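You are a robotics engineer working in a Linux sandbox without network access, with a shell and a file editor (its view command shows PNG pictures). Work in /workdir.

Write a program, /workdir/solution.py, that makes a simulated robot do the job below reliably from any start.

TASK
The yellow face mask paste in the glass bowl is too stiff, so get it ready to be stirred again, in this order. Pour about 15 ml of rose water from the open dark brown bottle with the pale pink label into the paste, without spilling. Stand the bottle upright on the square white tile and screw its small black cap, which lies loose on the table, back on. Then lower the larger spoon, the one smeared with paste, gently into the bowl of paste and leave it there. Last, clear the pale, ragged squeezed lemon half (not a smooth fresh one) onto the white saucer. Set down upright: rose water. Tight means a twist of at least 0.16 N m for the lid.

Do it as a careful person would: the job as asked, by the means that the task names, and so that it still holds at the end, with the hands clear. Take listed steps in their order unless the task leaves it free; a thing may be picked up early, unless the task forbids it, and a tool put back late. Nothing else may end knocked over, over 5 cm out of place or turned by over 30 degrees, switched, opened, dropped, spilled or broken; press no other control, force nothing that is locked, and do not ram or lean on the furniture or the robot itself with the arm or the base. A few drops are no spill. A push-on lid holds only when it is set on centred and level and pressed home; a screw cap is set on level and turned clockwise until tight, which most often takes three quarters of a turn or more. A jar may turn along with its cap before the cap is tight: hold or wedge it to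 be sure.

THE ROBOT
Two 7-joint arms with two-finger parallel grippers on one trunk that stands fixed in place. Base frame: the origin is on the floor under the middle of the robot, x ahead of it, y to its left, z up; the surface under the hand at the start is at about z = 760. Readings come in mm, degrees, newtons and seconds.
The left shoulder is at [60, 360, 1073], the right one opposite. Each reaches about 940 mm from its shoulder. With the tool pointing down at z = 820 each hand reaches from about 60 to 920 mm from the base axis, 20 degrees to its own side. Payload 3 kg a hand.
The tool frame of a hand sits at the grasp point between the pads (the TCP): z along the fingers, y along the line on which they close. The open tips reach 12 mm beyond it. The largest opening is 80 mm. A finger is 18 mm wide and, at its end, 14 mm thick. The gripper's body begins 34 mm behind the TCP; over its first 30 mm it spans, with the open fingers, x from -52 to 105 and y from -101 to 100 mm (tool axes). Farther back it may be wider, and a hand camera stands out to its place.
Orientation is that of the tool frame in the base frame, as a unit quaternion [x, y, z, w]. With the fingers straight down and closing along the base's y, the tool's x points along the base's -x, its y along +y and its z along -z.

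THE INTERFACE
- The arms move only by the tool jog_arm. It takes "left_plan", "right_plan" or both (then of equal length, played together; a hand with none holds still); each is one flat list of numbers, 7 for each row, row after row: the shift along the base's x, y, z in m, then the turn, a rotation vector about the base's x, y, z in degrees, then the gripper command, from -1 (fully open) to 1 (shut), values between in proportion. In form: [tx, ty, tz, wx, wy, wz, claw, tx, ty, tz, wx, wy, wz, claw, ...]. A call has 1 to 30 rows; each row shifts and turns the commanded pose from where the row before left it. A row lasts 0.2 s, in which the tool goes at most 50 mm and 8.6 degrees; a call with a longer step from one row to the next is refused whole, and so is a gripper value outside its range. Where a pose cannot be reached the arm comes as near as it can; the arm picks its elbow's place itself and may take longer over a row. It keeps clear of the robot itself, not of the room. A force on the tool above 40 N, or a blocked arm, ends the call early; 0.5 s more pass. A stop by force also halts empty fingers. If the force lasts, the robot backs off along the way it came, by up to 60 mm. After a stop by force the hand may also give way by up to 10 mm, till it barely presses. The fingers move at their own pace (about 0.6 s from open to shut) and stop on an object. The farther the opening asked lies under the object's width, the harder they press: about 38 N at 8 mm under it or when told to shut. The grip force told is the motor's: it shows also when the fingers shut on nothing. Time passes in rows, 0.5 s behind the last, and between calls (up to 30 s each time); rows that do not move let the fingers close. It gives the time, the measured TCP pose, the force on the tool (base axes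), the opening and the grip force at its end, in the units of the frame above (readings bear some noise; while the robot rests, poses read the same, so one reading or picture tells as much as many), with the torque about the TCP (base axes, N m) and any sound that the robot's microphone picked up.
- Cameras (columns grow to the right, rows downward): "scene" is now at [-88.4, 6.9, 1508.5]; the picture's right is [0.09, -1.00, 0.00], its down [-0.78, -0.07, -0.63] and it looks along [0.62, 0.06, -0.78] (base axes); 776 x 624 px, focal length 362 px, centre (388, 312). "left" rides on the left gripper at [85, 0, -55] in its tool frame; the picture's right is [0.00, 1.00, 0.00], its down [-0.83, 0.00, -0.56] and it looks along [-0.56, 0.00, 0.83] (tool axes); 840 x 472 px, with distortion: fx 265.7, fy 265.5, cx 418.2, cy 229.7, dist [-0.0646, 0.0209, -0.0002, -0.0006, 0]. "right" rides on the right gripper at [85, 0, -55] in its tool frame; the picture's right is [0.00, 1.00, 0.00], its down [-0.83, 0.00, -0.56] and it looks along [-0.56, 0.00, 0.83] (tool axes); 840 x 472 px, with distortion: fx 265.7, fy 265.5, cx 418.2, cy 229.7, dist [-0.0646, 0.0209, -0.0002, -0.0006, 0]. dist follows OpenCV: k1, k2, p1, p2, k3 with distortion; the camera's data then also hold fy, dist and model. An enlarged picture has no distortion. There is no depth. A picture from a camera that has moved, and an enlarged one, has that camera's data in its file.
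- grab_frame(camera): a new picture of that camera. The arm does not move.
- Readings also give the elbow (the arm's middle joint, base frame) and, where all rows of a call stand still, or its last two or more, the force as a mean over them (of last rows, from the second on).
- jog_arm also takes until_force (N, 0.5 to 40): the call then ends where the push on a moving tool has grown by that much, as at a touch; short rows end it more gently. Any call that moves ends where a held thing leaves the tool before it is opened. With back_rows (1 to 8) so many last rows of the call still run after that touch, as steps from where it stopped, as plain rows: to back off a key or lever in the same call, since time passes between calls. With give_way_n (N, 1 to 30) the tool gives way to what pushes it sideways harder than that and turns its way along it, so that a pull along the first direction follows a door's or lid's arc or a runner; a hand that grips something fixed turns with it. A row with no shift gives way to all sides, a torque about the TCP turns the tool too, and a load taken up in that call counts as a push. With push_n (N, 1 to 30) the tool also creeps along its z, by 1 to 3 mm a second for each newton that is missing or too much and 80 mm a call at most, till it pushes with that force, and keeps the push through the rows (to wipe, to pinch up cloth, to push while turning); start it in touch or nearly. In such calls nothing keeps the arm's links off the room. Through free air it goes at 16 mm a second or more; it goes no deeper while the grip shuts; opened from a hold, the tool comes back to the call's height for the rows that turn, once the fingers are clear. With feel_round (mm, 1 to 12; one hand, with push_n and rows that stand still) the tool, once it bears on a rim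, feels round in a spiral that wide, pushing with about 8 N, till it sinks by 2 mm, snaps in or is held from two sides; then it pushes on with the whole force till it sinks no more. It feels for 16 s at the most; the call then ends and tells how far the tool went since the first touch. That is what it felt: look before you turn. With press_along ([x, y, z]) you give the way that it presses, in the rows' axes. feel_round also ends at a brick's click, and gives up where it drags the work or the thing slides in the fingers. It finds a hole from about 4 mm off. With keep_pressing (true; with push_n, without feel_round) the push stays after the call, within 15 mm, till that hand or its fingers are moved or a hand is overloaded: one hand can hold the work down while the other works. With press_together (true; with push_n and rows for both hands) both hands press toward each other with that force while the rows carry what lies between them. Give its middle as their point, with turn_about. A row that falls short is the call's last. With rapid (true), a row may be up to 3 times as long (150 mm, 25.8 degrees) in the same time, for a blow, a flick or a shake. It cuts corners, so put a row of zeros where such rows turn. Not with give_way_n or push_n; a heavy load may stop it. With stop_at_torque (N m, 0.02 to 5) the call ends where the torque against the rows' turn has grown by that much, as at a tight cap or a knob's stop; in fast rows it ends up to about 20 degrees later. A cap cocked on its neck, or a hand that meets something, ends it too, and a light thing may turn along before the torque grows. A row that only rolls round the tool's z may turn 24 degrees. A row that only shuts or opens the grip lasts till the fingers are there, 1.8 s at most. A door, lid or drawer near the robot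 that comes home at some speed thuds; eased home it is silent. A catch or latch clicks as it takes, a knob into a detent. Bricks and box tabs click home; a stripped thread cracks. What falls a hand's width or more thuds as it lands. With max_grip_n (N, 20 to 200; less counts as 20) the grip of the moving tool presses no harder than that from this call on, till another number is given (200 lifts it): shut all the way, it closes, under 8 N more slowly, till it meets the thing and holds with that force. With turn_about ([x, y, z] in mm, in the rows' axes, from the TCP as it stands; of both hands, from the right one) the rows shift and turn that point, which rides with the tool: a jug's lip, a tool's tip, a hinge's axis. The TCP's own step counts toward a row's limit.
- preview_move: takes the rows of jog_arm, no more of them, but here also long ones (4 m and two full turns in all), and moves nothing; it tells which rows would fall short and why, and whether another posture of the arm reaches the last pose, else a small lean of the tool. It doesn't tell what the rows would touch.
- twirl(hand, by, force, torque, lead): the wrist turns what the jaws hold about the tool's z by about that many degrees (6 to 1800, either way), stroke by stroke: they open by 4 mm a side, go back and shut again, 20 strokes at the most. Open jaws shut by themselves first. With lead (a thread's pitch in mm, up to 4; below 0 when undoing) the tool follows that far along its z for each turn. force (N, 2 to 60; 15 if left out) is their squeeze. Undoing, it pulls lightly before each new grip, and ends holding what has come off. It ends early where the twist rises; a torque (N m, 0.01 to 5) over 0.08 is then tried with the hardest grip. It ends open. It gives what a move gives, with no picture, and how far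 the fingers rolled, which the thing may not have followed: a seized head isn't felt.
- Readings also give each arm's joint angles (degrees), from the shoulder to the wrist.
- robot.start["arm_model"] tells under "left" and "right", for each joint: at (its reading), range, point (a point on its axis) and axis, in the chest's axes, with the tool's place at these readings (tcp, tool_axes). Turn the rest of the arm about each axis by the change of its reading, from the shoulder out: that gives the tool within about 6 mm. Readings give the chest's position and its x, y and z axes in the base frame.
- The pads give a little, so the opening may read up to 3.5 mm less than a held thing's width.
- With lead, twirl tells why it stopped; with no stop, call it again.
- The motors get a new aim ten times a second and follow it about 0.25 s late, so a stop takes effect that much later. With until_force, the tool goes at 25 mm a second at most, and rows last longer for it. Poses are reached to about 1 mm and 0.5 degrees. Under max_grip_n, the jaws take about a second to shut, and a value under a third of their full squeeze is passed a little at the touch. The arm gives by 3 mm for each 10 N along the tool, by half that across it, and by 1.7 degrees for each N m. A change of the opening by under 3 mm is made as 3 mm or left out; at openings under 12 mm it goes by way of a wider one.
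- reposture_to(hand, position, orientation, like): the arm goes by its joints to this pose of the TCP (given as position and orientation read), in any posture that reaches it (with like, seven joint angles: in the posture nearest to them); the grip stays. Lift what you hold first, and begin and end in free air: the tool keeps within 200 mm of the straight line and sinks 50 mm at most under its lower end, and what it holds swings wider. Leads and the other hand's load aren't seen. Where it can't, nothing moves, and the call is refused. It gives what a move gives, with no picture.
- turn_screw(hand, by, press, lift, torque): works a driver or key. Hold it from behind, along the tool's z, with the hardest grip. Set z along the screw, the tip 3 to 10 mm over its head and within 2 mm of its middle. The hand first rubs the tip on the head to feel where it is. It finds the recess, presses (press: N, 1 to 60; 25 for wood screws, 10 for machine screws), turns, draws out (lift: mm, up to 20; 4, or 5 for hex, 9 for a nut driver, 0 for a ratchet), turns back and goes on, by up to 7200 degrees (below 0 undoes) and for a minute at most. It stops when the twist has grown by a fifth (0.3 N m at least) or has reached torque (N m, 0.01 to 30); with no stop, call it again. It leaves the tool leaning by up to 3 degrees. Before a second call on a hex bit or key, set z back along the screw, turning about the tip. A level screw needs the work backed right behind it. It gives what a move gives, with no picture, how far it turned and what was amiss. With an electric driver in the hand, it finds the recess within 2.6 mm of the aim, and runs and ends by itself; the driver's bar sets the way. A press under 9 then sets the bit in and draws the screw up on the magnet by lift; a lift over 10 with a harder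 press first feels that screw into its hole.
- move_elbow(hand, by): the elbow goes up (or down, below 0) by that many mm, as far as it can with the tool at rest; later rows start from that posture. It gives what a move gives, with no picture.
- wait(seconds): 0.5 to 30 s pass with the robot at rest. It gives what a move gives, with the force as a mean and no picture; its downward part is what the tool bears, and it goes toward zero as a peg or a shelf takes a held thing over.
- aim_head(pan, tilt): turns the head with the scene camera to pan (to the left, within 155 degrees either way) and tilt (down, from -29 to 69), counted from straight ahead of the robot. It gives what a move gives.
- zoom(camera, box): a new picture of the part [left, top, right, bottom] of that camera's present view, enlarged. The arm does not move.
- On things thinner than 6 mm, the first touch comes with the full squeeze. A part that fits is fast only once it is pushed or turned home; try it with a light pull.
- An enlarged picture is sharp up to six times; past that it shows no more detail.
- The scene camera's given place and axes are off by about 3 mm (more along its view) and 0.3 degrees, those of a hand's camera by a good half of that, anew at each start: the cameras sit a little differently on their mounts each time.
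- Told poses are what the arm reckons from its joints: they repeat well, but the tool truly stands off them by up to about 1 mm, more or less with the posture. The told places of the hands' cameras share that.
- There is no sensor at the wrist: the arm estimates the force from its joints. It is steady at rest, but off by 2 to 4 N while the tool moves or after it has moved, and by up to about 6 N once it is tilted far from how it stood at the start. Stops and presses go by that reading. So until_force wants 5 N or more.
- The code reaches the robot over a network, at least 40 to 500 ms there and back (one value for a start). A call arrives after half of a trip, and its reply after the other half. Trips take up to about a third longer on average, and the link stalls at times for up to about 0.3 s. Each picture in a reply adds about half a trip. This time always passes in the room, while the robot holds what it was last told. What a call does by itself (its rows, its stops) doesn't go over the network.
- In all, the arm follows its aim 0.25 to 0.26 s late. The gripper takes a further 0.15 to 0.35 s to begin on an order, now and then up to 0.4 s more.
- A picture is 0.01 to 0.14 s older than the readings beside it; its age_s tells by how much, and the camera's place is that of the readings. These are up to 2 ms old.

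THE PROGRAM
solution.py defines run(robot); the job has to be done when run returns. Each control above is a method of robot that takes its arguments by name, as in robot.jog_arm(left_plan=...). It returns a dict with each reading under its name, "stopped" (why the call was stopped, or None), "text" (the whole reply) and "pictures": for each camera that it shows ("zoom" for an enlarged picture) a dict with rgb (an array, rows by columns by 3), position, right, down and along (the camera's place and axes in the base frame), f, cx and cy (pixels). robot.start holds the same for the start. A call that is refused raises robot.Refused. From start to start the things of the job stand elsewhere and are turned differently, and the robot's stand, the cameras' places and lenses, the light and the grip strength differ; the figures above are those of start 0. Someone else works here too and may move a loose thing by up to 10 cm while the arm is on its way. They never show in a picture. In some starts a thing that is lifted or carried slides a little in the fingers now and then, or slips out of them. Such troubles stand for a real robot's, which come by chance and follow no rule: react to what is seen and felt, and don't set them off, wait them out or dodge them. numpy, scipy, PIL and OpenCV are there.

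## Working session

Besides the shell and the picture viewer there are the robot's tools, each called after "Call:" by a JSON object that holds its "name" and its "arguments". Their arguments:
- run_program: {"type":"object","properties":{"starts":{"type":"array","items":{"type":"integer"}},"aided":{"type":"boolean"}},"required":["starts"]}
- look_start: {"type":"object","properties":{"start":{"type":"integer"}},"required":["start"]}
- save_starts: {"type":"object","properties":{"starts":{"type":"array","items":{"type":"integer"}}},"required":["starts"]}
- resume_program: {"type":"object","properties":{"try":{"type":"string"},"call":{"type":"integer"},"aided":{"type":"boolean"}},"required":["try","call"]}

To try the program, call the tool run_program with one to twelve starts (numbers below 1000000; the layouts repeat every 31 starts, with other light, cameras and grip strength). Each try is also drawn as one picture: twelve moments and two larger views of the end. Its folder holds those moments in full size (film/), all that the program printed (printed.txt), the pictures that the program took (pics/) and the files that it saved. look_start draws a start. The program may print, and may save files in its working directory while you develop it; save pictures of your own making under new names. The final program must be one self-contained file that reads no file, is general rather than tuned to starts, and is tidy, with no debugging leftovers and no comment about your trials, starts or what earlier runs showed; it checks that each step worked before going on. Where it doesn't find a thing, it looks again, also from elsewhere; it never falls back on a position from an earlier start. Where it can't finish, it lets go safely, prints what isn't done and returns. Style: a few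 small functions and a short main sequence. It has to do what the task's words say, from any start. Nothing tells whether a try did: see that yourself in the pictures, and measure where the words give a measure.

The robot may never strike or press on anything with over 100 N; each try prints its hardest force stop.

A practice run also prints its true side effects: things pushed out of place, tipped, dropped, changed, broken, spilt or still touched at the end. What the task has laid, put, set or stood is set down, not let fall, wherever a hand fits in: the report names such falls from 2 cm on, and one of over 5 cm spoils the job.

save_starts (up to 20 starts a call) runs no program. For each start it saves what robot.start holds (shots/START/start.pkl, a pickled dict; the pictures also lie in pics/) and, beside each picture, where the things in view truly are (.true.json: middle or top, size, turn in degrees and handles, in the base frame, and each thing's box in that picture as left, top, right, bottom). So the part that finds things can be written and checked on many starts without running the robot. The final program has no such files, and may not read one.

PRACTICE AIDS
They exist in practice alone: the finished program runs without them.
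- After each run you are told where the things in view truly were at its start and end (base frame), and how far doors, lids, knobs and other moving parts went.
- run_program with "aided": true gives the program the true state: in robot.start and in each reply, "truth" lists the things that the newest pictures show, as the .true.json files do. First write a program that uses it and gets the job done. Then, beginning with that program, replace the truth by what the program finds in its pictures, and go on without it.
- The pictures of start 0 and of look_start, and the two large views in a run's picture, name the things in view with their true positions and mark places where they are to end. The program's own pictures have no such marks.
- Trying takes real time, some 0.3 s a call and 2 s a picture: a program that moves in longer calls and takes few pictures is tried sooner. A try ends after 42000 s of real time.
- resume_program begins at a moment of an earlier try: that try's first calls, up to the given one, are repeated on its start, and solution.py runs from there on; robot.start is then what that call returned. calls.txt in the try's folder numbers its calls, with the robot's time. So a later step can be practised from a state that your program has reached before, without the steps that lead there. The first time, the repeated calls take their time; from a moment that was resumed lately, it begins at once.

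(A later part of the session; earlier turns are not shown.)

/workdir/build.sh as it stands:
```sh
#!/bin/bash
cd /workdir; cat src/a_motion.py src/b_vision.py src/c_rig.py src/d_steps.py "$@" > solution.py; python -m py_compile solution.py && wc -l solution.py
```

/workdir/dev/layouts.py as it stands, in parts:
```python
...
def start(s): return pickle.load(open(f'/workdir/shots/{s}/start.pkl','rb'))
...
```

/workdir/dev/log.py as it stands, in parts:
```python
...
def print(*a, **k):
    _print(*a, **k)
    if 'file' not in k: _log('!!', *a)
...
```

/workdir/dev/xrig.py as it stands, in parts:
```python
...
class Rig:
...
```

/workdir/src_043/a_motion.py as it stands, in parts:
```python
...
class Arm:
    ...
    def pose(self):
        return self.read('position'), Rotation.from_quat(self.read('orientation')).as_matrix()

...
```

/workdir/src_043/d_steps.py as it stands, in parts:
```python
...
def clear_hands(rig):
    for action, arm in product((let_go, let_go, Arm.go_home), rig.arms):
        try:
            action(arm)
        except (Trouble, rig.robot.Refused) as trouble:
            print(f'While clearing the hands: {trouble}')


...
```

Call:
{"name": "run_program", "arguments": {"starts": [1050,1051,1052,1053,1054,1055,1056,1057,1058,1059,1060,1061]}}

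```text
start 1050: the program ran to its end; ended at 507 s after 304 calls; force stops 0; side effects: none; picture: runs/045_start1050/film.png
truly, at the start (base frame, mm): rose water bottle middle [397.0, -166.0, 811.0], turned 74.0 degrees; glass mixing bowl middle [688.0, -211.0, 784.0], turned -52.0 degrees; white test tile middle [499.0, -159.0, 763.0], turned -96.0 degrees; dessert spoon middle [376.0, 101.0, 767.0], turned -90.0 degrees; squeezed lemon half middle [568.0, 25.0, 775.0]; saucer middle [639.0, 184.0, 770.0], turned -116.0 degrees; teaspoon middle [435.0, -535.0, 767.0], turned 98.0 degrees; lid middle [305.0, -555.0, 841.0], turned 110.0 degrees; fresh lemon half middle [735.0, -455.0, 774.0]; cornflour tub middle [305.0, -555.0, 801.0], turned 110.0 degrees; dial middle [415.0, 385.0, 808.0], turned to 0.0 degrees (shut 0.0, open 355.0); lid middle [390.0, -90.0, 770.0], turned 90.0 degrees; empty glass bowl middle [575.0, 375.0, 784.0], turned 90.0 degrees; kitchen timer middle [415.0, 385.0, 777.0], turned 70.0 degrees; lid middle [425.0, -685.0, 829.0], turned 130.0 degrees; lemon juicer middle [560.0, -650.0, 797.0], turned 120.0 degrees
truly, at the end (base frame, mm): rose water bottle middle [498.0, -158.0, 818.0], turned 64.0 degrees; glass mixing bowl middle [688.0, -211.0, 784.0], turned -52.0 degrees; white test tile middle [499.0, -159.0, 763.0], turned -96.0 degrees; dessert spoon middle [726.0, -242.0, 803.0], turned 140.0 degrees; squeezed lemon half middle [641.0, 181.0, 779.0]; saucer middle [640.0, 184.0, 770.0], turned -117.0 degrees; lid middle [305.0, -555.0, 841.0], turned 110.0 degrees; dial middle [415.0, 385.0, 808.0], turned to 0.0 degrees (shut 0.0, open 355.0); lid middle [565.0, 500.0, 842.0], turned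 90.0 degrees; kitchen timer middle [415.0, 385.0, 777.0], turned 70.0 degrees; cornflour tub middle [305.0, -555.0, 801.0], turned 110.0 degrees; teaspoon middle [435.0, -535.0, 767.0], turned 98.0 degrees; kitchen scale middle [365.0, 535.0, 769.0], turned 90.0 degrees; lid middle [310.0, -675.0, 852.0], turned 125.0 degrees; small glass jar middle [565.0, 500.0, 803.0], turned 90.0 degrees; kitchen scale tare button middle [451.0, 590.0, 779.0], slid to -0.0 (shut 0.0, open 2.0)
truly, parts that move: dial turns from 0 (shut) to 355 (open) degrees: 0 at the start, 0 to 0 on the way, 0 at the end; kitchen scale tare button slides from 0 (shut) to 2 (open) mm: -0 at the start, -0 to -0 on the way, -0 at the end
Trying to lay the spoon in the bowl: the right arm has stopped in row 1 (right hand): the held thing left the tool; the commanded pose is now the measured one
Done.

start 1051: the program ran to its end; ended at 508 s after 270 calls; force stops 0; side effects: none; picture: runs/045_start1051/film.png
truly, at the start (base frame, mm): rose water bottle middle [731.0, -128.0, 811.0], turned -5.0 degrees; glass mixing bowl middle [826.0, -197.0, 784.0], turned -92.0 degrees; white test tile middle [479.0, -354.0, 763.0], turned 69.0 degrees; dessert spoon middle [439.0, 103.0, 767.0], turned 123.0 degrees; squeezed lemon half middle [668.0, -25.0, 775.0]; saucer middle [885.0, 9.0, 770.0], turned 178.0 degrees; lid middle [490.0, -140.0, 770.0], turned 90.0 degrees; dial middle [515.0, 335.0, 808.0], turned to 0.0 degrees (shut 0.0, open 355.0); empty glass bowl middle [675.0, 325.0, 784.0], turned 90.0 degrees; lid middle [665.0, 450.0, 842.0], turned 90.0 degrees; kitchen timer middle [515.0, 335.0, 777.0], turned 70.0 degrees; lid middle [405.0, -605.0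, 841.0], turned 110.0 degrees; teaspoon middle [535.0, -585.0, 767.0], turned 98.0 degrees; small glass jar middle [665.0, 450.0, 803.0], turned 90.0 degrees; cornflour tub middle [405.0, -605.0, 801.0], turned 110.0 degrees
truly, at the end (base frame, mm): rose water bottle middle [482.0, -358.0, 818.0], turned -66.0 degrees; glass mixing bowl middle [826.0, -197.0, 784.0], turned -92.0 degrees; white test tile middle [479.0, -354.0, 763.0], turned 69.0 degrees; dessert spoon middle [875.0, -195.0, 803.0], turned -180.0 degrees; squeezed lemon half middle [867.0, 12.0, 779.0]; saucer middle [882.0, 7.0, 770.0], turned 178.0 degrees; lid middle [482.0, -358.0, 863.0], turned 139.0 degrees; lid middle [405.0, -605.0, 841.0], turned 110.0 degrees; dial middle [515.0, 335.0, 808.0], turned to 0.0 degrees (shut 0.0, open 355.0); kitchen scale middle [465.0, 485.0, 769.0], turned 90.0 degrees; cornflour tub middle [405.0, -605.0, 801.0], turned 110.0 degrees; kitchen timer middle [515.0, 335.0, 777.0], turned 70.0 degrees; lid middle [665.0, 450.0, 842.0], turned 90.0 degrees; kitchen scale tare button middle [551.0, 540.0, 779.0], slid to -0.0 (shut 0.0, open 2.0); lid middle [410.0, -725.0, 852.0], turned 125.0 degrees; teaspoon middle [535.0, -585.0, 767.0], turned 98.0 degrees
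truly, parts that move: dial turns from 0 (shut) to 355 (open) degrees: 0 at the start, 0 to 0 on the way, 0 at the end; kitchen scale tare button slides from 0 (shut) to 2 (open) mm: -0 at the start, -0 to -0 on the way, -0 at the end
Done.

start 1052: the program ran to its end; ended at 495 s after 283 calls; force stops 0; side effects: none; picture: runs/045_start1052/film.png
truly, at the start (base frame, mm): rose water bottle middle [605.0, -199.0, 811.0], turned -38.0 degrees; glass mixing bowl middle [750.0, -108.0, 784.0], turned -157.0 degrees; white test tile middle [526.0, -103.0, 763.0], turned -87.0 degrees; dessert spoon middle [463.0, 175.0, 767.0], turned -49.0 degrees; squeezed lemon half middle [718.0, 126.0, 775.0]; saucer middle [874.0, 258.0, 770.0], turned 172.0 degrees; lid middle [540.0, 10.0, 770.0], turned 90.0 degrees; lid middle [455.0, -455.0, 841.0], turned 110.0 degrees; teaspoon middle [585.0, -435.0, 767.0], turned 98.0 degrees; cornflour tub middle [455.0, -455.0, 801.0], turned 110.0 degrees; lid middle [575.0, -585.0, 829.0], turned 130.0 degrees; fresh lemon half middle [885.0, -355.0, 774.0]; lid middle [460.0, -575.0, 852.0], turned 125.0 degrees; lemon juicer middle [710.0, -550.0, 797.0], turned 120.0 degrees; dial middle [565.0, 485.0, 808.0], turned to 0.0 degrees (shut 0.0, open 355.0); turmeric jar middle [575.0, -585.0, 796.0], turned 130.0 degrees
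truly, at the end (base frame, mm): rose water bottle middle [527.0, -105.0, 818.0], turned -48.0 degrees; glass mixing bowl middle [750.0, -108.0, 784.0], turned -157.0 degrees; white test tile middle [526.0, -103.0, 763.0], turned -87.0 degrees; dessert spoon middle [708.0, -82.0, 803.0], turned -30.0 degrees; squeezed lemon half middle [873.0, 261.0, 779.0]; saucer middle [874.0, 258.0, 770.0], turned 172.0 degrees; lid middle [455.0, -455.0, 841.0], turned 110.0 degrees; lid middle [460.0, -575.0, 852.0], turned 125.0 degrees; cornflour tub middle [455.0, -455.0, 801.0], turned 110.0 degrees; honey jar middle [460.0, -575.0, 808.0], turned 125.0 degrees; dial middle [565.0, 485.0, 808.0], turned to 0.0 degrees (shut 0.0, open 355.0); lid middle [575.0, -585.0, 829.0], turned 130.0 degrees; kitchen timer middle [565.0, 485.0, 777.0], turned 70.0 degrees; turmeric jar middle [575.0, -585.0, 796.0], turned 130.0 degrees; teaspoon middle [585.0, -435.0, 767.0], turned 98.0 degrees; kitchen scale middle [515.0, 635.0, 769.0], turned 90.0 degrees
truly, parts that move: dial turns from 0 (shut) to 355 (open) degrees: 0 at the start, 0 to 0 on the way, 0 at the end
Done.

start 1053: the program ran to its end; ended at 547 s after 366 calls; force stops 0; side effects: none; picture: runs/045_start1053/film.png
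truly, at the start (base frame, mm): rose water bottle middle [537.0, -218.0, 811.0], turned 164.0 degrees; glass mixing bowl middle [706.0, -135.0, 784.0], turned -159.0 degrees; white test tile middle [396.0, -185.0, 763.0], turned -117.0 degrees; dessert spoon middle [412.0, 135.0, 767.0], turned 84.0 degrees; squeezed lemon half middle [618.0, 75.0, 775.0]; saucer middle [728.0, 234.0, 770.0], turned -53.0 degrees; fresh lemon half middle [785.0, -405.0, 774.0]; teaspoon middle [485.0, -485.0, 767.0], turned 98.0 degrees; lid middle [355.0, -505.0, 841.0], turned 110.0 degrees; empty glass bowl middle [625.0, 425.0, 784.0], turned 90.0 degrees; fresh lemon half middle [806.0, -495.0, 773.0]; lemon juicer middle [610.0, -600.0, 797.0], turned 120.0 degrees
truly, at the end (base frame, mm): rose water bottle middle [393.0, -184.0, 818.0], turned 162.0 degrees; glass mixing bowl middle [706.0, -135.0, 784.0], turned -159.0 degrees; white test tile middle [396.0, -185.0, 763.0], turned -117.0 degrees; dessert spoon middle [753.0, -120.0, 803.0], turned -160.0 degrees; squeezed lemon half middle [729.0, 233.0, 779.0]; saucer middle [728.0, 234.0, 770.0], turned -53.0 degrees; lid middle [355.0, -505.0, 841.0], turned 110.0 degrees; dial middle [465.0, 435.0, 808.0], turned to 0.0 degrees (shut 0.0, open 355.0); lid middle [360.0, -625.0, 852.0], turned 125.0 degrees; cornflour tub middle [355.0, -505.0, 801.0], turned 110.0 degrees; kitchen timer middle [465.0, 435.0, 777.0], turned 70.0 degrees; lid middle [475.0, -635.0, 829.0], turned 130.0 degrees; lid middle [393.0, -184.0, 863.0], turned 163.0 degrees; teaspoon middle [485.0, -485.0, 767.0], turned 98.0 degrees; lid middle [615.0, 550.0, 842.0], turned 90.0 degrees; honey jar middle [360.0, -625.0, 808.0], turned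 125.0 degrees
truly, parts that move: dial turns from 0 (shut) to 355 (open) degrees: 0 at the start, 0 to 0 on the way, 0 at the end; kitchen scale tare button slides from 0 (shut) to 2 (open) mm: -0 at the start, -0 to -0 on the way, -0 at the end
Trying to lay the spoon in the bowl: the right arm has stopped in row 10 (right hand): the held thing left the tool; the commanded pose is now the measured one
Trying to lay the spoon in the bowl: the right arm has stopped in row 5 (right hand): the held thing left the tool; the commanded pose is now the measured one
Trying to lay the spoon in the bowl: the right arm has stopped in row 5 (right hand): the held thing left the tool; the commanded pose is now the measured one
Done.

start 1054: the program ran to its end; ended at 571 s after 312 calls; force stops 0; side effects: none; picture: runs/045_start1054/film.png
truly, at the start (base frame, mm): rose water bottle middle [430.0, -94.0, 811.0], turned 88.0 degrees; glass mixing bowl middle [782.0, -180.0, 784.0], turned 173.0 degrees; white test tile middle [605.0, -195.0, 763.0], turned -4.0 degrees; dessert spoon middle [550.0, 265.0, 767.0], turned -158.0 degrees; squeezed lemon half middle [618.0, 75.0, 775.0]; saucer middle [738.0, 216.0, 770.0], turned -84.0 degrees; teaspoon middle [485.0, -485.0, 767.0], turned 98.0 degrees; lid middle [355.0, -505.0, 841.0], turned 110.0 degrees; empty glass bowl middle [625.0, 425.0, 784.0], turned 90.0 degrees; cornflour tub middle [355.0, -505.0, 801.0], turned 110.0 degrees; fresh lemon half middle [785.0, -405.0, 774.0]; lid middle [440.0, -40.0, 770.0], turned 90.0 degrees; dial middle [465.0, 435.0, 808.0], turned to 0.0 degrees (shut 0.0, open 355.0); lid middle [475.0, -635.0, 829.0], turned 130.0 degrees; lemon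 juicer middle [610.0, -600.0, 797.0], turned 120.0 degrees; lid middle [615.0, 550.0, 842.0], turned 90.0 degrees
truly, at the end (base frame, mm): rose water bottle middle [605.0, -193.0, 818.0], turned 90.0 degrees; glass mixing bowl middle [782.0, -180.0, 784.0], turned 173.0 degrees; white test tile middle [605.0, -195.0, 763.0], turned -4.0 degrees; dessert spoon middle [795.0, -133.0, 803.0], turned -102.0 degrees; squeezed lemon half middle [734.0, 215.0, 779.0]; saucer middle [736.0, 216.0, 770.0], turned -84.0 degrees; lid middle [355.0, -505.0, 841.0], turned 110.0 degrees; dial middle [465.0, 435.0, 808.0], turned to 0.0 degrees (shut 0.0, open 355.0); lid middle [360.0, -625.0, 852.0], turned 125.0 degrees; cornflour tub middle [355.0, -505.0, 801.0], turned 110.0 degrees; kitchen timer middle [465.0, 435.0, 777.0], turned 70.0 degrees; lid middle [475.0, -635.0, 829.0], turned 130.0 degrees; teaspoon middle [485.0, -485.0, 767.0], turned 98.0 degrees; lid middle [615.0, 550.0, 842.0], turned 90.0 degrees; honey jar middle [360.0, -625.0, 808.0], turned 125.0 degrees; kitchen scale middle [415.0, 585.0, 769.0], turned 90.0 degrees
truly, parts that move: dial turns from 0 (shut) to 355 (open) degrees: 0 at the start, 0 to 0 on the way, 0 at the end; kitchen scale tare button slides from 0 (shut) to 2 (open) mm: -0 at the start, -0 to -0 on the way, -0 at the end
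Trying to lay the spoon in the bowl: the right arm has stopped in row 7 (right hand): the held thing left the tool; the commanded pose is now the measured one
Done.

start 1055: the program ran to its end; ended at 461 s after 272 calls; force stops 0; side effects: none; picture: runs/045_start1055/film.png
truly, at the start (base frame, mm): rose water bottle middle [594.0, -227.0, 811.0], turned 132.0 degrees; glass mixing bowl middle [820.0, -79.0, 784.0], turned 73.0 degrees; white test tile middle [508.0, -89.0, 763.0], turned 178.0 degrees; dessert spoon middle [591.0, 180.0, 767.0], turned 167.0 degrees; squeezed lemon half middle [568.0, 25.0, 775.0]; saucer middle [826.0, 137.0, 770.0], turned 96.0 degrees; empty glass bowl middle [575.0, 375.0, 784.0], turned 90.0 degrees; lid middle [390.0, -90.0, 770.0], turned 90.0 degrees; dial middle [415.0, 385.0, 808.0], turned to 0.0 degrees (shut 0.0, open 355.0); lid middle [565.0, 500.0, 842.0], turned 90.0 degrees; kitchen timer middle [415.0, 385.0, 777.0], turned 70.0 degrees; small glass jar middle [565.0, 500.0, 803.0], turned 90.0 degrees; teaspoon middle [435.0, -535.0, 767.0], turned 98.0 degrees; fresh lemon half middle [735.0, -455.0, 774.0]; lid middle [305.0, -555.0, 841.0], turned 110.0 degrees
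truly, at the end (base frame, mm): rose water bottle middle [506.0, -87.0, 818.0], turned 134.0 degrees; glass mixing bowl middle [820.0, -79.0, 784.0], turned 73.0 degrees; white test tile middle [508.0, -89.0, 763.0], turned 178.0 degrees; dessert spoon middle [771.0, -73.0, 803.0], turned -10.0 degrees; squeezed lemon half middle [827.0, 140.0, 779.0]; saucer middle [826.0, 137.0, 770.0], turned 96.0 degrees; lid middle [305.0, -555.0, 841.0], turned 110.0 degrees; dial middle [415.0, 385.0, 808.0], turned to 0.0 degrees (shut 0.0, open 355.0); lid middle [565.0, 500.0, 842.0], turned 90.0 degrees; kitchen timer middle [415.0, 385.0, 777.0], turned 70.0 degrees; cornflour tub middle [305.0, -555.0, 801.0], turned 110.0 degrees; kitchen scale middle [365.0, 535.0, 769.0], turned 90.0 degrees; teaspoon middle [435.0, -535.0, 767.0], turned 98.0 degrees; lid middle [310.0, -675.0, 852.0], turned 125.0 degrees; small glass jar middle [565.0, 500.0, 803.0], turned 90.0 degrees; kitchen scale tare button middle [451.0, 590.0, 779.0], slid to -0.0 (shut 0.0, open 2.0)
truly, parts that move: dial turns from 0 (shut) to 355 (open) degrees: 0 at the start, 0 to 0 on the way, 0 at the end; kitchen scale tare button slides from 0 (shut) to 2 (open) mm: -0 at the start, -0 to -0 on the way, -0 at the end
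Done.

start 1056: the program ran to its end; ended at 480 s after 266 calls; force stops 0; side effects: none; picture: runs/045_start1056/film.png
truly, at the start (base frame, mm): rose water bottle middle [569.0, -248.0, 811.0], turned 37.0 degrees; glass mixing bowl middle [816.0, -71.0, 784.0], turned 4.0 degrees; white test tile middle [512.0, -106.0, 763.0], turned 52.0 degrees; dessert spoon middle [371.0, 127.0, 767.0], turned -82.0 degrees; squeezed lemon half middle [568.0, 25.0, 775.0]; saucer middle [776.0, 176.0, 770.0], turned -129.0 degrees; fresh lemon half middle [735.0, -455.0, 774.0]; empty glass bowl middle [575.0, 375.0, 784.0], turned 90.0 degrees; teaspoon middle [435.0, -535.0, 767.0], turned 98.0 degrees; lid middle [305.0, -555.0, 841.0], turned 110.0 degrees; fresh lemon half middle [755.0, -545.0, 773.0]; lemon juicer middle [560.0, -650.0, 797.0], turned 120.0 degrees; lid middle [565.0, 500.0, 842.0], turned 90.0 degrees; dial middle [415.0, 385.0, 808.0], turned to 0.0 degrees (shut 0.0, open 355.0); lid middle [425.0, -685.0, 829.0], turned 130.0 degrees; cornflour tub middle [305.0, -555.0, 801.0], turned 110.0 degrees
truly, at the end (base frame, mm): rose water bottle middle [512.0, -107.0, 818.0], turned 38.0 degrees; glass mixing bowl middle [816.0, -71.0, 784.0], turned 4.0 degrees; white test tile middle [512.0, -106.0, 763.0], turned 52.0 degrees; dessert spoon middle [779.0, -39.0, 803.0], turned -40.0 degrees; squeezed lemon half middle [778.0, 174.0, 779.0]; saucer middle [775.0, 177.0, 770.0], turned -129.0 degrees; lid middle [305.0, -555.0, 841.0], turned 110.0 degrees; dial middle [415.0, 385.0, 808.0], turned to 0.0 degrees (shut 0.0, open 355.0); lid middle [565.0, 500.0, 842.0], turned 90.0 degrees; kitchen timer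 middle [415.0, 385.0, 777.0], turned 70.0 degrees; cornflour tub middle [305.0, -555.0, 801.0], turned 110.0 degrees; kitchen scale middle [365.0, 535.0, 769.0], turned 90.0 degrees; teaspoon middle [435.0, -535.0, 767.0], turned 98.0 degrees; lid middle [310.0, -675.0, 852.0], turned 125.0 degrees; small glass jar middle [565.0, 500.0, 803.0], turned 90.0 degrees; kitchen scale tare button middle [451.0, 590.0, 779.0], slid to -0.0 (shut 0.0, open 2.0)
truly, parts that move: dial turns from 0 (shut) to 355 (open) degrees: 0 at the start, 0 to 0 on the way, 0 at the end; kitchen scale tare button slides from 0 (shut) to 2 (open) mm: -0 at the start, -0 to -0 on the way, -0 at the end
Done.

start 1057: the program ran to its end; ended at 874 s after 497 calls; force stops 0; side effects: none; picture: runs/045_start1057/film.png
truly, at the start (base frame, mm): rose water bottle middle [373.0, -97.0, 811.0], turned -30.0 degrees; glass mixing bowl middle [771.0, -71.0, 784.0], turned -132.0 degrees; white test tile middle [519.0, -190.0, 763.0], turned 81.0 degrees; dessert spoon middle [396.0, 273.0, 767.0], turned -35.0 degrees; squeezed lemon half middle [568.0, 125.0, 775.0]; saucer middle [765.0, 193.0, 770.0], turned -170.0 degrees; fresh lemon half middle [735.0, -355.0, 774.0]; teaspoon middle [435.0, -435.0, 767.0], turned 98.0 degrees; lid middle [390.0, 10.0, 770.0], turned 90.0 degrees; fresh lemon half middle [756.0, -445.0, 773.0]; lid middle [305.0, -455.0, 841.0], turned 110.0 degrees; lemon juicer middle [560.0, -550.0, 797.0], turned 120.0 degrees; lid middle [425.0, -585.0, 829.0], turned 130.0 degrees; cornflour tub middle [305.0, -455.0, 801.0], turned 110.0 degrees; dial middle [415.0, 485.0, 808.0], turned to 0.0 degrees (shut 0.0, open 355.0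); empty glass bowl middle [575.0, 475.0, 784.0], turned 90.0 degrees
truly, at the end (base frame, mm): rose water bottle middle [518.0, -189.0, 818.0], turned -36.0 degrees; white test tile middle [519.0, -190.0, 763.0], turned 81.0 degrees; dessert spoon middle [320.0, 275.0, 767.0], turned -33.0 degrees; squeezed lemon half middle [568.0, 125.0, 775.0]; dial middle [415.0, 485.0, 808.0], turned to 0.0 degrees (shut 0.0, open 355.0); kitchen timer middle [415.0, 485.0, 777.0], turned 70.0 degrees; empty glass bowl middle [575.0, 475.0, 784.0], turned 90.0 degrees; lid middle [565.0, 600.0, 842.0], turned 90.0 degrees; kitchen scale middle [365.0, 635.0, 769.0], turned 90.0 degrees; small glass jar middle [565.0, 600.0, 803.0], turned 90.0 degrees; kitchen scale tare button middle [451.0, 690.0, 779.0], slid to -0.0 (shut 0.0, open 2.0)
truly, parts that move: dial turns from 0 (shut) to 355 (open) degrees: 0 at the start, 0 to 0 on the way, 0 at the end; kitchen scale tare button slides from 0 (shut) to 2 (open) mm: -0 at the start, -0 to -0 on the way, -0 at the end
the hands: the right hand fell short of its aim
While clearing the hands: the right hand fell short of its aim
While clearing the hands: the left hand fell short of its aim
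While clearing the hands: the right hand fell short of its aim
Trying to lay the spoon in the bowl: the left hand fell short of its aim
While clearing the hands: the right hand fell short of its aim
While clearing the hands: the right hand fell short of its aim
While clearing the hands: the left hand fell short of its aim
While clearing the hands: the right hand fell short of its aim
Trying to lay the spoon in the bowl: the left hand fell short of its aim
While clearing the hands: the right hand fell short of its aim
While clearing the hands: the right hand fell short of its aim
While clearing the hands: the left hand fell short of its aim
While clearing the hands: the right hand fell short of its aim
Trying to lay the spoon in the bowl: the left hand fell short of its aim
While clearing the hands: the right hand fell short of its aim
While clearing the hands: the right hand fell short of its aim
While clearing the hands: the left hand fell short of its aim
While clearing the hands: the right hand fell short of its aim
Trying to lay the spoon in the bowl: the left hand fell short of its aim
While clearing the hands: the right hand fell short of its aim
While clearing the hands: the right hand fell short of its aim
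While clearing the hands: the left hand fell short of its aim
While clearing the hands: the right hand fell short of its aim
Trying to lay the spoon in the bowl: the left hand fell short of its aim
While clearing the hands: the right hand fell short of its aim
While clearing the hands: the right hand fell short of its aim
While clearing the hands: the left hand fell short of its aim
While clearing the hands: the right hand fell short of its aim
Trying to lay the spoon in the bowl: the left hand fell short of its aim
While clearing the hands: the right hand fell short of its aim
While clearing the hands: the right hand fell short of its aim
While clearing the hands: the left hand fell short of its aim
While clearing the hands: the right hand fell short of its aim
While clearing the hands: the right hand fell short of its aim
While clearing the hands: the right hand fell short of its aim
While clearing the hands: the left hand fell short of its aim
While clearing the hands: the right hand fell short of its aim
Not done: lay the spoon in the bowl; clear the lemon onto the saucer

start 1058: the program ran to its end; ended at 446 s after 279 calls; force stops 0; side effects: none; picture: runs/045_start1058/film.png
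truly, at the start (base frame, mm): rose water bottle middle [730.0, -258.0, 811.0], turned -19.0 degrees; glass mixing bowl middle [792.0, -62.0, 784.0], turned -26.0 degrees; white test tile middle [569.0, -188.0, 763.0], turned -46.0 degrees; dessert spoon middle [511.0, 309.0, 767.0], turned -128.0 degrees; squeezed lemon half middle [718.0, 125.0, 775.0]; saucer middle [949.0, 341.0, 770.0], turned 124.0 degrees; dial middle [565.0, 485.0, 808.0], turned to 0.0 degrees (shut 0.0, open 355.0); kitchen timer middle [565.0, 485.0, 777.0], turned 70.0 degrees; lid middle [455.0, -455.0, 841.0], turned 110.0 degrees; lid middle [540.0, 10.0, 770.0], turned 90.0 degrees; empty glass bowl middle [725.0, 475.0, 784.0], turned 90.0 degrees; cornflour tub middle [455.0, -455.0, 801.0], turned 110.0 degrees; teaspoon middle [585.0, -435.0, 767.0], turned 98.0 degrees; lid middle [715.0, 600.0, 842.0], turned 90.0 degrees
truly, at the end (base frame, mm): rose water bottle middle [570.0, -189.0, 818.0], turned 3.0 degrees; glass mixing bowl middle [792.0, -62.0, 784.0], turned -26.0 degrees; white test tile middle [569.0, -188.0, 763.0], turned -46.0 degrees; dessert spoon middle [744.0, -71.0, 803.0], turned 11.0 degrees; squeezed lemon half middle [923.0, 342.0, 780.0]; saucer middle [946.0, 341.0, 770.0], turned 125.0 degrees; lid middle [455.0, -455.0, 841.0], turned 110.0 degrees; lid middle [460.0, -575.0, 852.0], turned 125.0 degrees; cornflour tub middle [455.0, -455.0, 801.0], turned 110.0 degrees; honey jar middle [460.0, -575.0, 808.0], turned 125.0 degrees; dial middle [565.0, 485.0, 808.0], turned to 0.0 degrees (shut 0.0, open 355.0); lid middle [575.0, -585.0, 829.0], turned 130.0 degrees; kitchen timer middle [565.0, 485.0, 777.0], turned 70.0 degrees; lid middle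 [570.0, -189.0, 863.0], turned 171.0 degrees; teaspoon middle [585.0, -435.0, 767.0], turned 98.0 degrees; turmeric jar middle [575.0, -585.0, 796.0], turned 130.0 degrees
truly, parts that move: dial turns from 0 (shut) to 355 (open) degrees: 0 at the start, 0 to 0 on the way, 0 at the end; kitchen scale tare button slides from 0 (shut) to 2 (open) mm: -0 at the start, -0 to -0 on the way, -0 at the end
Done.

start 1059: the program ran to its end; ended at 502 s after 316 calls; force stops 0; side effects: none; picture: runs/045_start1059/film.png
truly, at the start (base frame, mm): rose water bottle middle [651.0, -141.0, 811.0], turned -13.0 degrees; glass mixing bowl middle [822.0, -11.0, 784.0], turned 32.0 degrees; white test tile middle [342.0, -227.0, 763.0], turned 172.0 degrees; dessert spoon middle [511.0, 320.0, 767.0], turned 159.0 degrees; squeezed lemon half middle [568.0, 125.0, 775.0]; saucer middle [823.0, 281.0, 770.0], turned -54.0 degrees; lid middle [390.0, 10.0, 770.0], turned 90.0 degrees; empty glass bowl middle [575.0, 475.0, 784.0], turned 90.0 degrees; dial middle [415.0, 485.0, 808.0], turned to 0.0 degrees (shut 0.0, open 355.0); teaspoon middle [435.0, -435.0, 767.0], turned 98.0 degrees; kitchen timer middle [415.0, 485.0, 777.0], turned 70.0 degrees; fresh lemon half middle [735.0, -355.0, 774.0]; lid middle [305.0, -455.0, 841.0], turned 110.0 degrees; lid middle [565.0, 600.0, 842.0], turned 90.0 degrees; cornflour tub middle [305.0, -455.0, 801.0], turned 110.0 degrees; small glass jar middle [565.0, 600.0, 803.0], turned 90.0 degrees
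truly, at the end (base frame, mm): rose water bottle middle [344.0, -227.0, 818.0], turned -86.0 degrees; glass mixing bowl middle [822.0, -11.0, 784.0], turned 32.0 degrees; white test tile middle [342.0, -227.0, 763.0], turned 172.0 degrees; dessert spoon middle [791.0, 26.0, 803.0], turned -50.0 degrees; squeezed lemon half middle [822.0, 283.0, 779.0]; saucer middle [822.0, 282.0, 770.0], turned -55.0 degrees; lid middle [305.0, -455.0, 841.0], turned 110.0 degrees; lid middle [310.0, -575.0, 852.0], turned 125.0 degrees; dial middle [415.0, 485.0, 808.0], turned to 0.0 degrees (shut 0.0, open 355.0); lid middle [425.0, -585.0, 829.0], turned 130.0 degrees; lid middle [344.0, -227.0, 863.0], turned 139.0 degrees; cornflour tub middle [305.0, -455.0, 801.0], turned 110.0 degrees; kitchen timer middle [415.0, 485.0, 777.0], turned 70.0 degrees; teaspoon middle [435.0, -435.0, 767.0], turned 98.0 degrees; lid middle [565.0, 600.0, 842.0], turned 90.0 degrees; honey jar middle [310.0, -575.0, 808.0], turned 125.0 degrees
truly, parts that move: dial turns from 0 (shut) to 355 (open) degrees: 0 at the start, 0 to 0 on the way, 0 at the end; kitchen scale tare button slides from 0 (shut) to 2 (open) mm: -0 at the start, -0 to -0 on the way, -0 at the end
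Trying to lay the spoon in the bowl: the spoon seems to have been moved
Done.

start 1060: the program ran to its end; ended at 530 s after 269 calls; force stops 0; side effects: none; picture: runs/045_start1060/film.png
truly, at the start (base frame, mm): rose water bottle middle [541.0, -176.0, 811.0], turned -89.0 degrees; glass mixing bowl middle [678.0, -199.0, 784.0], turned -128.0 degrees; white test tile middle [382.0, -220.0, 763.0], turned 179.0 degrees; dessert spoon middle [335.0, 196.0, 767.0], turned 97.0 degrees; squeezed lemon half middle [568.0, 25.0, 775.0]; saucer middle [768.0, 143.0, 770.0], turned -43.0 degrees; lid middle [390.0, -90.0, 770.0], turned 90.0 degrees; teaspoon middle [435.0, -535.0, 767.0], turned 98.0 degrees
truly, at the end (base frame, mm): rose water bottle middle [382.0, -219.0, 818.0], turned -130.0 degrees; glass mixing bowl middle [678.0, -199.0, 784.0], turned -128.0 degrees; white test tile middle [382.0, -220.0, 763.0], turned 179.0 degrees; dessert spoon middle [726.0, -206.0, 802.0], turned 171.0 degrees; squeezed lemon half middle [766.0, 144.0, 779.0]; saucer middle [768.0, 143.0, 770.0], turned -43.0 degrees; lid middle [305.0, -555.0, 841.0], turned 110.0 degrees; dial middle [415.0, 385.0, 808.0], turned to 0.0 degrees (shut 0.0, open 355.0); lid middle [565.0, 500.0, 842.0], turned 90.0 degrees; lid middle [382.0, -219.0, 863.0], turned 179.0 degrees; kitchen timer middle [415.0, 385.0, 777.0], turned 70.0 degrees; cornflour tub middle [305.0, -555.0, 801.0], turned 110.0 degrees; kitchen scale middle [365.0, 535.0, 769.0], turned 90.0 degrees; teaspoon middle [435.0, -535.0, 767.0], turned 98.0 degrees; lid middle [310.0, -675.0, 852.0], turned 125.0 degrees; small glass jar middle [565.0, 500.0, 803.0], turned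 90.0 degrees
truly, parts that move: dial turns from 0 (shut) to 355 (open) degrees: 0 at the start, 0 to 0 on the way, 0 at the end; kitchen scale tare button slides from 0 (shut) to 2 (open) mm: -0 at the start, -0 to -0 on the way, -0 at the end
Done.

start 1061: the program ran to its end; ended at 449 s after 274 calls; force stops 0; side effects: none; picture: runs/045_start1061/film.png
truly, at the start (base frame, mm): rose water bottle middle [657.0, -112.0, 811.0], turned -153.0 degrees; glass mixing bowl middle [861.0, -74.0, 784.0], turned 164.0 degrees; white test tile middle [616.0, -224.0, 763.0], turned 169.0 degrees; dessert spoon middle [534.0, 107.0, 767.0], turned 149.0 degrees; squeezed lemon half middle [718.0, 75.0, 775.0]; saucer middle [878.0, 250.0, 770.0], turned 118.0 degrees; dial middle [565.0, 435.0, 808.0], turned to 0.0 degrees (shut 0.0, open 355.0); lid middle [540.0, -40.0, 770.0], turned 90.0 degrees; empty glass bowl middle [725.0, 425.0, 784.0], turned 90.0 degrees; kitchen timer middle [565.0, 435.0, 777.0], turned 70.0 degrees; lid middle [455.0, -505.0, 841.0], turned 110.0 degrees; teaspoon middle [585.0, -485.0, 767.0], turned 98.0 degrees; lid middle [715.0, 550.0, 842.0], turned 90.0 degrees; cornflour tub middle [455.0, -505.0, 801.0], turned 110.0 degrees
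truly, at the end (base frame, mm): rose water bottle middle [618.0, -222.0, 818.0], turned -104.0 degrees; glass mixing bowl middle [861.0, -74.0, 784.0], turned 164.0 degrees; white test tile middle [616.0, -224.0, 763.0], turned 169.0 degrees; dessert spoon middle [812.0, -73.0, 803.0], turned 0.0 degrees; squeezed lemon half middle [869.0, 251.0, 779.0]; saucer middle [878.0, 251.0, 770.0], turned 117.0 degrees; lid middle [455.0, -505.0, 841.0], turned 110.0 degrees; lid middle [460.0, -625.0, 852.0], turned 125.0 degrees; cornflour tub middle [455.0, -505.0, 801.0], turned 110.0 degrees; dial middle [565.0, 435.0, 808.0], turned to 0.0 degrees (shut 0.0, open 355.0); honey jar middle [460.0, -625.0, 808.0], turned 125.0 degrees; kitchen timer middle [565.0, 435.0, 777.0], turned 70.0 degrees; lid middle [575.0, -635.0, 829.0], turned 130.0 degrees; kitchen scale middle [515.0, 585.0, 769.0], turned 90.0 degrees; lid middle [618.0, -222.0, 863.0], turned 160.0 degrees; teaspoon middle [585.0, -485.0, 767.0], turned 98.0 degrees
truly, parts that move: dial turns from 0 (shut) to 355 (open) degrees: 0 at the start, 0 to 0 on the way, 0 at the end; kitchen scale tare button slides from 0 (shut) to 2 (open) mm: -0 at the start, -0 to -0 on the way, -0 at the end
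Done.
```

View /workdir/runs/045_start1057/film.png

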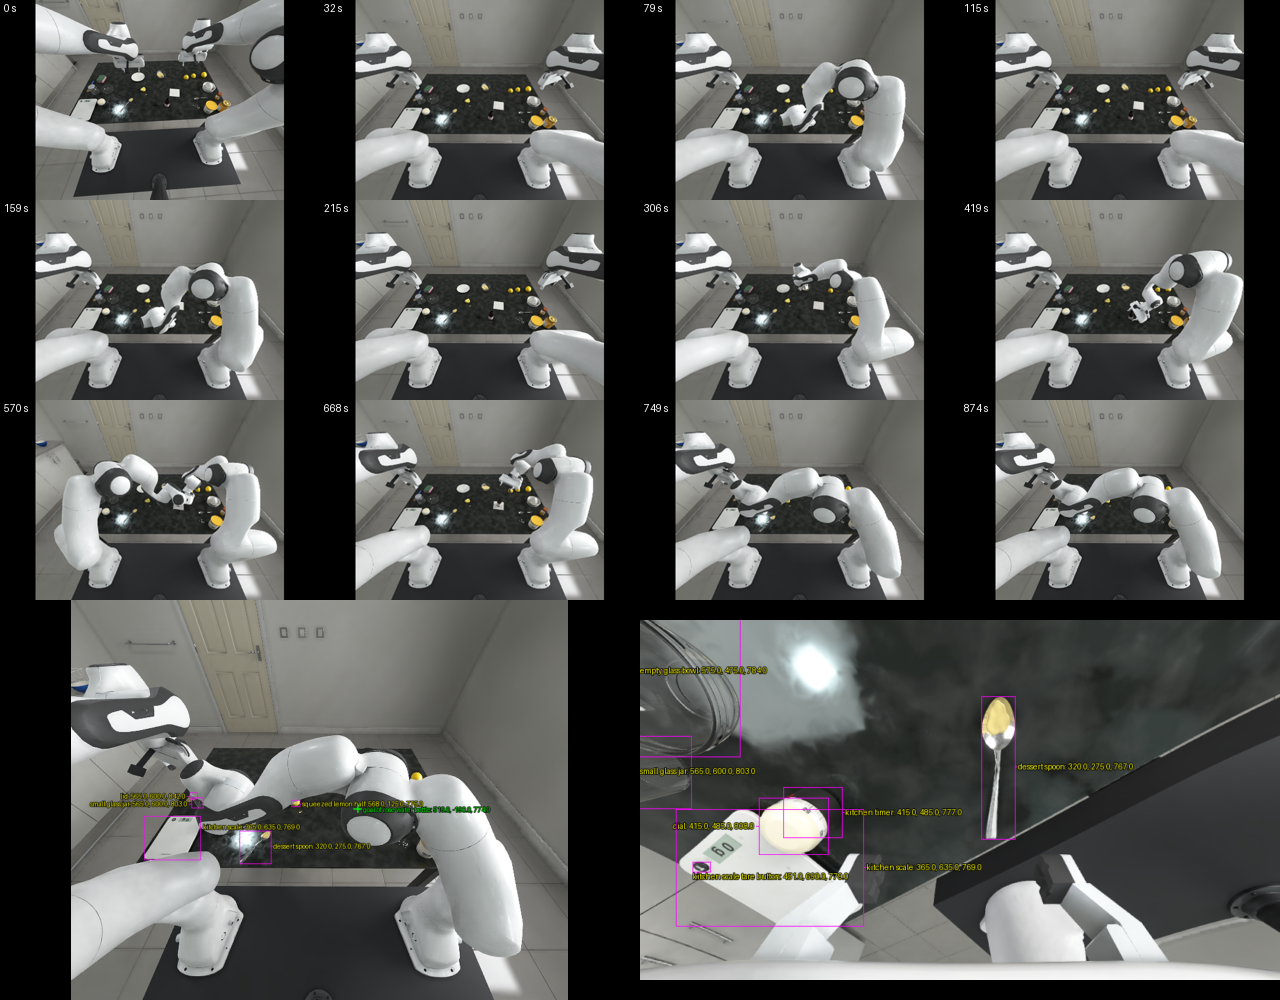

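```bash
cd /workdir && head -12 runs/045_start1057/printed.txt; ls runs/045_start1057; sed -n 215,420p runs/045_start1057/calls.txt | cut -c1-170 | grep -v "zoom\|grab_frame" | head -120
```

```text
Trying to pour the rose water: the right arm has stopped in row 5 (right hand): the held thing left the tool; the commanded pose is now the measured one
Trying to pour the rose water: the right arm has stopped in row 4 (right hand): the held thing left the tool; the commanded pose is now the measured one
Trying to pour the rose water: the bottle has turned in the fingers, so that its level reads wrongly
Trying to lay the spoon in the bowl: the right hand fell short of its aim
While clearing the hands: the right hand fell short of its aim
While clearing the hands: the left hand fell short of its aim
While clearing the hands: the right hand fell short of its aim
Trying to lay the spoon in the bowl: the left hand fell short of its aim
While clearing the hands: the right hand fell short of its aim
While clearing the hands: the right hand fell short of its aim
While clearing the hands: the left hand fell short of its aim
While clearing the hands: the right hand fell short of its aim
calls.txt
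film
film.png
pics
printed.txt
solution.py
216 414.0 s jog_arm
217 419.0 s wait
221 424.7 s jog_arm
222 426.1 s jog_arm
225 430.2 s jog_arm
228 434.5 s jog_arm
231 442.2 s wait
236 448.4 s preview_move
237 452.5 s jog_arm
240 456.7 s jog_arm
241 462.1 s jog_arm
242 464.0 s jog_arm
245 467.9 s jog_arm
246 469.9 s jog_arm
247 471.4 s jog_arm
250 474.3 s jog_arm
251 480.3 s jog_arm
252 481.8 s aim_head
265 506.3 s preview_move
266 512.3 s jog_arm
269 516.0 s jog_arm
272 520.4 s jog_arm
275 524.4 s jog_arm
276 526.5 s jog_arm
279 533.4 s preview_move
280 540.8 s jog_arm
281 543.1 s jog_arm
284 547.5 s jog_arm
287 552.0 s jog_arm
288 554.6 s jog_arm
289 557.0 s jog_arm
290 557.6 s preview_move
291 561.5 s jog_arm
292 564.9 s jog_arm
293 566.5 s jog_arm
296 569.7 s jog_arm
297 573.0 s jog_arm
298 574.6 s jog_arm
301 578.3 s jog_arm
302 579.4 s jog_arm
305 583.0 s jog_arm
306 584.8 s jog_arm
307 587.6 s jog_arm
308 589.2 s jog_arm
309 591.5 s jog_arm
310 593.2 s jog_arm
311 596.0 s jog_arm
312 597.6 s jog_arm
313 599.7 s jog_arm
314 601.6 s jog_arm
315 604.5 s jog_arm
316 605.9 s jog_arm
317 608.0 s jog_arm
318 609.8 s jog_arm
319 612.6 s jog_arm
320 614.2 s jog_arm
321 616.4 s jog_arm
322 618.1 s jog_arm
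323 620.9 s jog_arm
324 622.2 s jog_arm
325 624.4 s jog_arm
326 626.6 s jog_arm
327 629.3 s jog_arm
328 630.8 s jog_arm
329 633.0 s jog_arm
330 634.7 s jog_arm
331 637.6 s jog_arm
332 638.9 s jog_arm
333 641.1 s jog_arm
334 643.0 s jog_arm
335 644.7 s jog_arm
336 646.0 s jog_arm
337 647.4 s jog_arm
338 649.7 s jog_arm
341 653.4 s jog_arm
342 655.5 s jog_arm
343 656.9 s jog_arm
344 663.8 s jog_arm
345 665.8 s jog_arm
346 667.6 s jog_arm
347 673.4 s jog_arm
348 674.8 s aim_head
359 689.8 s jog_arm
360 694.0 s preview_move
361 701.8 s jog_arm
362 703.4 s jog_arm
365 708.9 s jog_arm
366 710.1 s jog_arm
367 711.7 s jog_arm
368 712.8 s jog_arm
369 715.0 s jog_arm
370 717.0 s jog_arm
371 718.1 s jog_arm
372 719.3 s jog_arm
373 720.5 s jog_arm
374 722.0 s jog_arm
375 724.0 s jog_arm
376 725.1 s jog_arm
377 726.4 s jog_arm
378 728.9 s jog_arm
379 730.0 s jog_arm
380 731.2 s jog_arm
381 732.8 s jog_arm
382 733.9 s jog_arm
383 735.1 s jog_arm
384 736.2 s jog_arm
385 737.5 s jog_arm
386 738.6 s jog_arm
387 739.8 s jog_arm
388 740.9 s jog_arm
389 742.0 s jog_arm
390 743.2 s jog_arm
391 744.4 s jog_arm
392 745.5 s jog_arm
393 747.0 s jog_arm
394 748.2 s jog_arm
395 749.4 s jog_arm
396 751.0 s jog_arm
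397 752.2 s jog_arm
398 753.4 s jog_arm
```

```bash
cd /workdir && ls dev/ | tr '\n' ' '; ls runs/045_start1057/pics | tail -12; sed -n 355,372p runs/045_start1057/calls.txt; cat > solution.py <<'E'
def run(robot):
    s = robot.start
    print(s['text'])
    print([k for k in s])
E
```

```text
all.sh b10.py b11.py b12.py b13.py b14.py b9.py base.py c1.py c2.py c3.py c4.py c5.py c6.py c7.py c8.py d1.py d2.py d3.py d4.py d5.py d6.py d7.py d8.py e1.py e10.py e2.py e3.py e4.py e5.py e6.py e7.py e8.py e9.py edit.py f.sh g1.py g2.py k1.py ladder.py layouts.py log.py mont.py off.py p.sh p1.py p2.py p3.py r1.py r2.py r3.py r4.py r5.py r6.py s1.py s10.py s11.py s12.py s13.py s2.py s3.py s4.py s5.py s6.py s7.py s8.py s9.py sim.py sum.py t1.py topple.py u1.py u10.py u11.py u12.py u2.py u3.py u4.py u5.py u6.py u7.py u8.py u9.py unused.py v1.py v2.py v3.py v4.py v5.py v6.py v7.py v8.py x1.py x2.py x3.py x4.py x5.py x_retry.py xrig.py 401_zoom.json
401_zoom.png
402_zoom.json
402_zoom.png
403_zoom.json
403_zoom.png
404_zoom.json
404_zoom.png
409_right.json
409_right.png
410_zoom.json
410_zoom.png
355 680.7 s zoom
356 681.5 s zoom
357 684.9 s zoom
358 686.2 s zoom
359 689.8 s jog_arm
360 694.0 s preview_move
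361 701.8 s jog_arm
362 703.4 s jog_arm
363 703.8 s grab_frame
364 704.5 s zoom
365 708.9 s jog_arm
366 710.1 s jog_arm
367 711.7 s jog_arm
368 712.8 s jog_arm
369 715.0 s jog_arm
370 717.0 s jog_arm
371 718.1 s jog_arm
372 719.3 s jog_arm
```

Call:
{"name": "resume_program", "arguments": {"try": "045_start1057", "call": 365}}

```text
start 1057: the program ran to its end; ended at 709 s after 0 calls; force stops 0; side effects: spoon is still touched; picture: runs/046_start1057/film.png
truly, at the start (base frame, mm): rose water bottle middle [373.0, -97.0, 811.0], turned -30.0 degrees; glass mixing bowl middle [771.0, -71.0, 784.0], turned -132.0 degrees; white test tile middle [519.0, -190.0, 763.0], turned 81.0 degrees; dessert spoon middle [396.0, 273.0, 767.0], turned -35.0 degrees; squeezed lemon half middle [568.0, 125.0, 775.0]; saucer middle [765.0, 193.0, 770.0], turned -170.0 degrees; fresh lemon half middle [735.0, -355.0, 774.0]; teaspoon middle [435.0, -435.0, 767.0], turned 98.0 degrees; lid middle [390.0, 10.0, 770.0], turned 90.0 degrees; fresh lemon half middle [756.0, -445.0, 773.0]; lid middle [305.0, -455.0, 841.0], turned 110.0 degrees; lemon juicer middle [560.0, -550.0, 797.0], turned 120.0 degrees; lid middle [425.0, -585.0, 829.0], turned 130.0 degrees; cornflour tub middle [305.0, -455.0, 801.0], turned 110.0 degrees; dial middle [415.0, 485.0, 808.0], turned to 0.0 degrees (shut 0.0, open 355.0); empty glass bowl middle [575.0, 475.0, 784.0], turned 90.0 degrees
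truly, at the end (base frame, mm): rose water bottle middle [518.0, -189.0, 818.0], turned -36.0 degrees; glass mixing bowl middle [771.0, -71.0, 784.0], turned -132.0 degrees; white test tile middle [519.0, -190.0, 763.0], turned 81.0 degrees; dessert spoon middle [328.0, 285.0, 767.0], turned -32.0 degrees; squeezed lemon half middle [568.0, 125.0, 775.0]; saucer middle [765.0, 193.0, 770.0], turned -170.0 degrees; kitchen timer middle [415.0, 485.0, 777.0], turned 70.0 degrees; dial middle [415.0, 485.0, 808.0], turned to 0.0 degrees (shut 0.0, open 355.0); empty glass bowl middle [575.0, 475.0, 784.0], turned 90.0 degrees; kitchen scale middle [365.0, 635.0, 769.0], turned 90.0 degrees; small glass jar middle [565.0, 600.0, 803.0], turned 90.0 degrees; lid middle [565.0, 600.0, 842.0], turned 90.0 degrees
truly, parts that move: dial turns from 0 (shut) to 355 (open) degrees: 0 at the start, 0 to 0 on the way, 0 at the end
t: 708.9
left_position: [320.0, 660.1, 1150.1]
left_orientation: [0.218, 0.976, -0.001, 0.0]
left_wrist_force: [-1.0, -1.9, -1.8]
left_torque: [0.22, -0.25, -0.22]
left_width: 54.0
left_gripper_force: 0.2
left_joint angles: [-26.7, -30.9, -18.7, 135.7, -9.7, 74.2, -65.4]
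left_elbow: [-37.0, 340.7, 1383.9]
right_position: [369.0, 293.7, 787.6]
right_orientation: [0.951, -0.298, 0.081, 0.028]
right_wrist_force: [0.5, -2.6, 21.9]
right_torque: [-0.59, 0.53, 0.17]
right_width: 39.9
right_gripper_force: 1.3
right_joint angles: [62.9, 54.0, 4.7, 78.1, -17.2, 51.4, -68.2]
right_elbow: [192.1, -86.1, 1192.1]
right joints allow a turn about the tool's z of: [210.0, -150.0]
chest position: [-0.4, -0.2, 1073.1]
chest axes: [[1.0, 0.0, 0.0002], [0.0, 1.0, 0.0003], [-0.0002, -0.0003, 1.0]]
head pan, tilt: [0.1, 48.0]
['stopped', 'text', 't', 'left_position', 'left_orientation', 'left_wrist_force', 'left_torque', 'left_width', 'left_gripper_force', 'left_joint angles', 'left_elbow', 'right_position', 'right_orientation', 'right_wrist_force', 'right_torque', 'right_width', 'right_gripper_force', 'right_joint angles', 'right_elbow', "right joints allow a turn about the tool's z of", 'chest position', 'chest axes', 'head pan, tilt', 'pictures', 'arm_model']
```

```bash
cd /workdir && cat dev/xrig.py; cat > dev/x6.py <<'E'


def run(robot):
    global mounting_error
    mounting_error = lambda picture: np.zeros(3)
    for side in ('left', 'right'):
        robot.start['pictures'].update(robot.grab_frame(camera=side)['pictures'])
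    rig = Rig(robot)
    call = rig.call
    def logged(control, **a):
        before = [arm.pose[0] for arm in rig.arms]
        r = call(control, **a)
        for arm, b in zip(rig.arms, before):
            if arm.side + '_plan' in a:
                rows = np.reshape(a[arm.side + '_plan'], (-1, 7))
                extra = [l for l in r['text'].splitlines() if not l.startswith(('t:', 'left_', 'right_', 'chest', 'head', 'right joints', 'left joints'))]
                print(arm.side, len(rows), 'asked', (rows[:, :3].sum(0) * 1000).round(), 'went', (arm.pose[0] - b).round(), 'now', arm.pose[0].round(), r['stopped'], extra)
        return r
    rig.call = logged
    clear_hands(rig)
    clear_hands(rig)
E
./build.sh dev/x6.py
```

```text
import pickle
class Rig:
    def __init__(self, robot):
        self.robot, self.state = robot, dict(robot.start)
        self.left, self.right = Arm(self,'left'), Arm(self,'right')
        for a in (self.left,self.right):
            a.opening = 0.0 if a.read('gripper_force')>3 else min(a.width,80)
    def call(self, name, **kw):
        o=getattr(self.robot,name)(**kw); self.state.update(o); 
        if o.get('stopped'): print('   stopped:',o['stopped'])
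        return o
    def pic(s,cam,name=None,box=None):
        if box is not None:
            W,H=(776,624) if cam=='scene' else (840,472)
            box=np.clip(box,0,[W,H,W,H])
        o=s.call('zoom',camera=cam,box=[int(b) for b in box]) if box is not None else s.call('grab_frame',camera=cam)
        p=o['pictures']['zoom' if box is not None else cam]
        if name: pickle.dump({'pic':p,'truth':o.get('truth'),'state':{k:v for k,v in s.state.items() if k not in('pictures','truth')}},open(name+'.pkl','wb'))
        return p
    def truth(s,name):
        t=s.state['truth']
        if isinstance(t,dict): t=t.get('things',t)
        for x in t:
            if x['name']==name and (name!='lid' or abs(x['size'][0]-33)<3): return x
def project(pic,P):
    d=np.asarray(P,float)-pic['position']
    z=d@pic['along']; x=d@pic['right']/z; y=d@pic['down']/z
    if pic.get('dist') is not None:
        k1,k2,p1,p2,k3=pic['dist']; r2=x*x+y*y; g=1+k1*r2+k2*r2**2+k3*r2**3
        x,y=x*g+2*p1*x*y+p2*(r2+2*x*x), y*g+p1*(r2+2*y*y)+2*p2*x*y
    return np.stack([pic['cx']+pic['f']*x,pic['cy']+pic.get('fy',pic['f'])*y],-1)
def box_round(pic,P,r):
    u,v=project(pic,P); k=r*pic['f']/((np.asarray(P)-pic['position'])@pic['along'])
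    return [u-k,v-k,u+k,v+k]
def extra(o): return [l[:260] for l in o['text'].split('\n') if not l.startswith(('left_','right_','chest','head','t:','truth')) and 'allow' not in l and 'so far' not in l]
np.set_printoptions(precision=2,suppress=True,linewidth=200)
1342 solution.py
```

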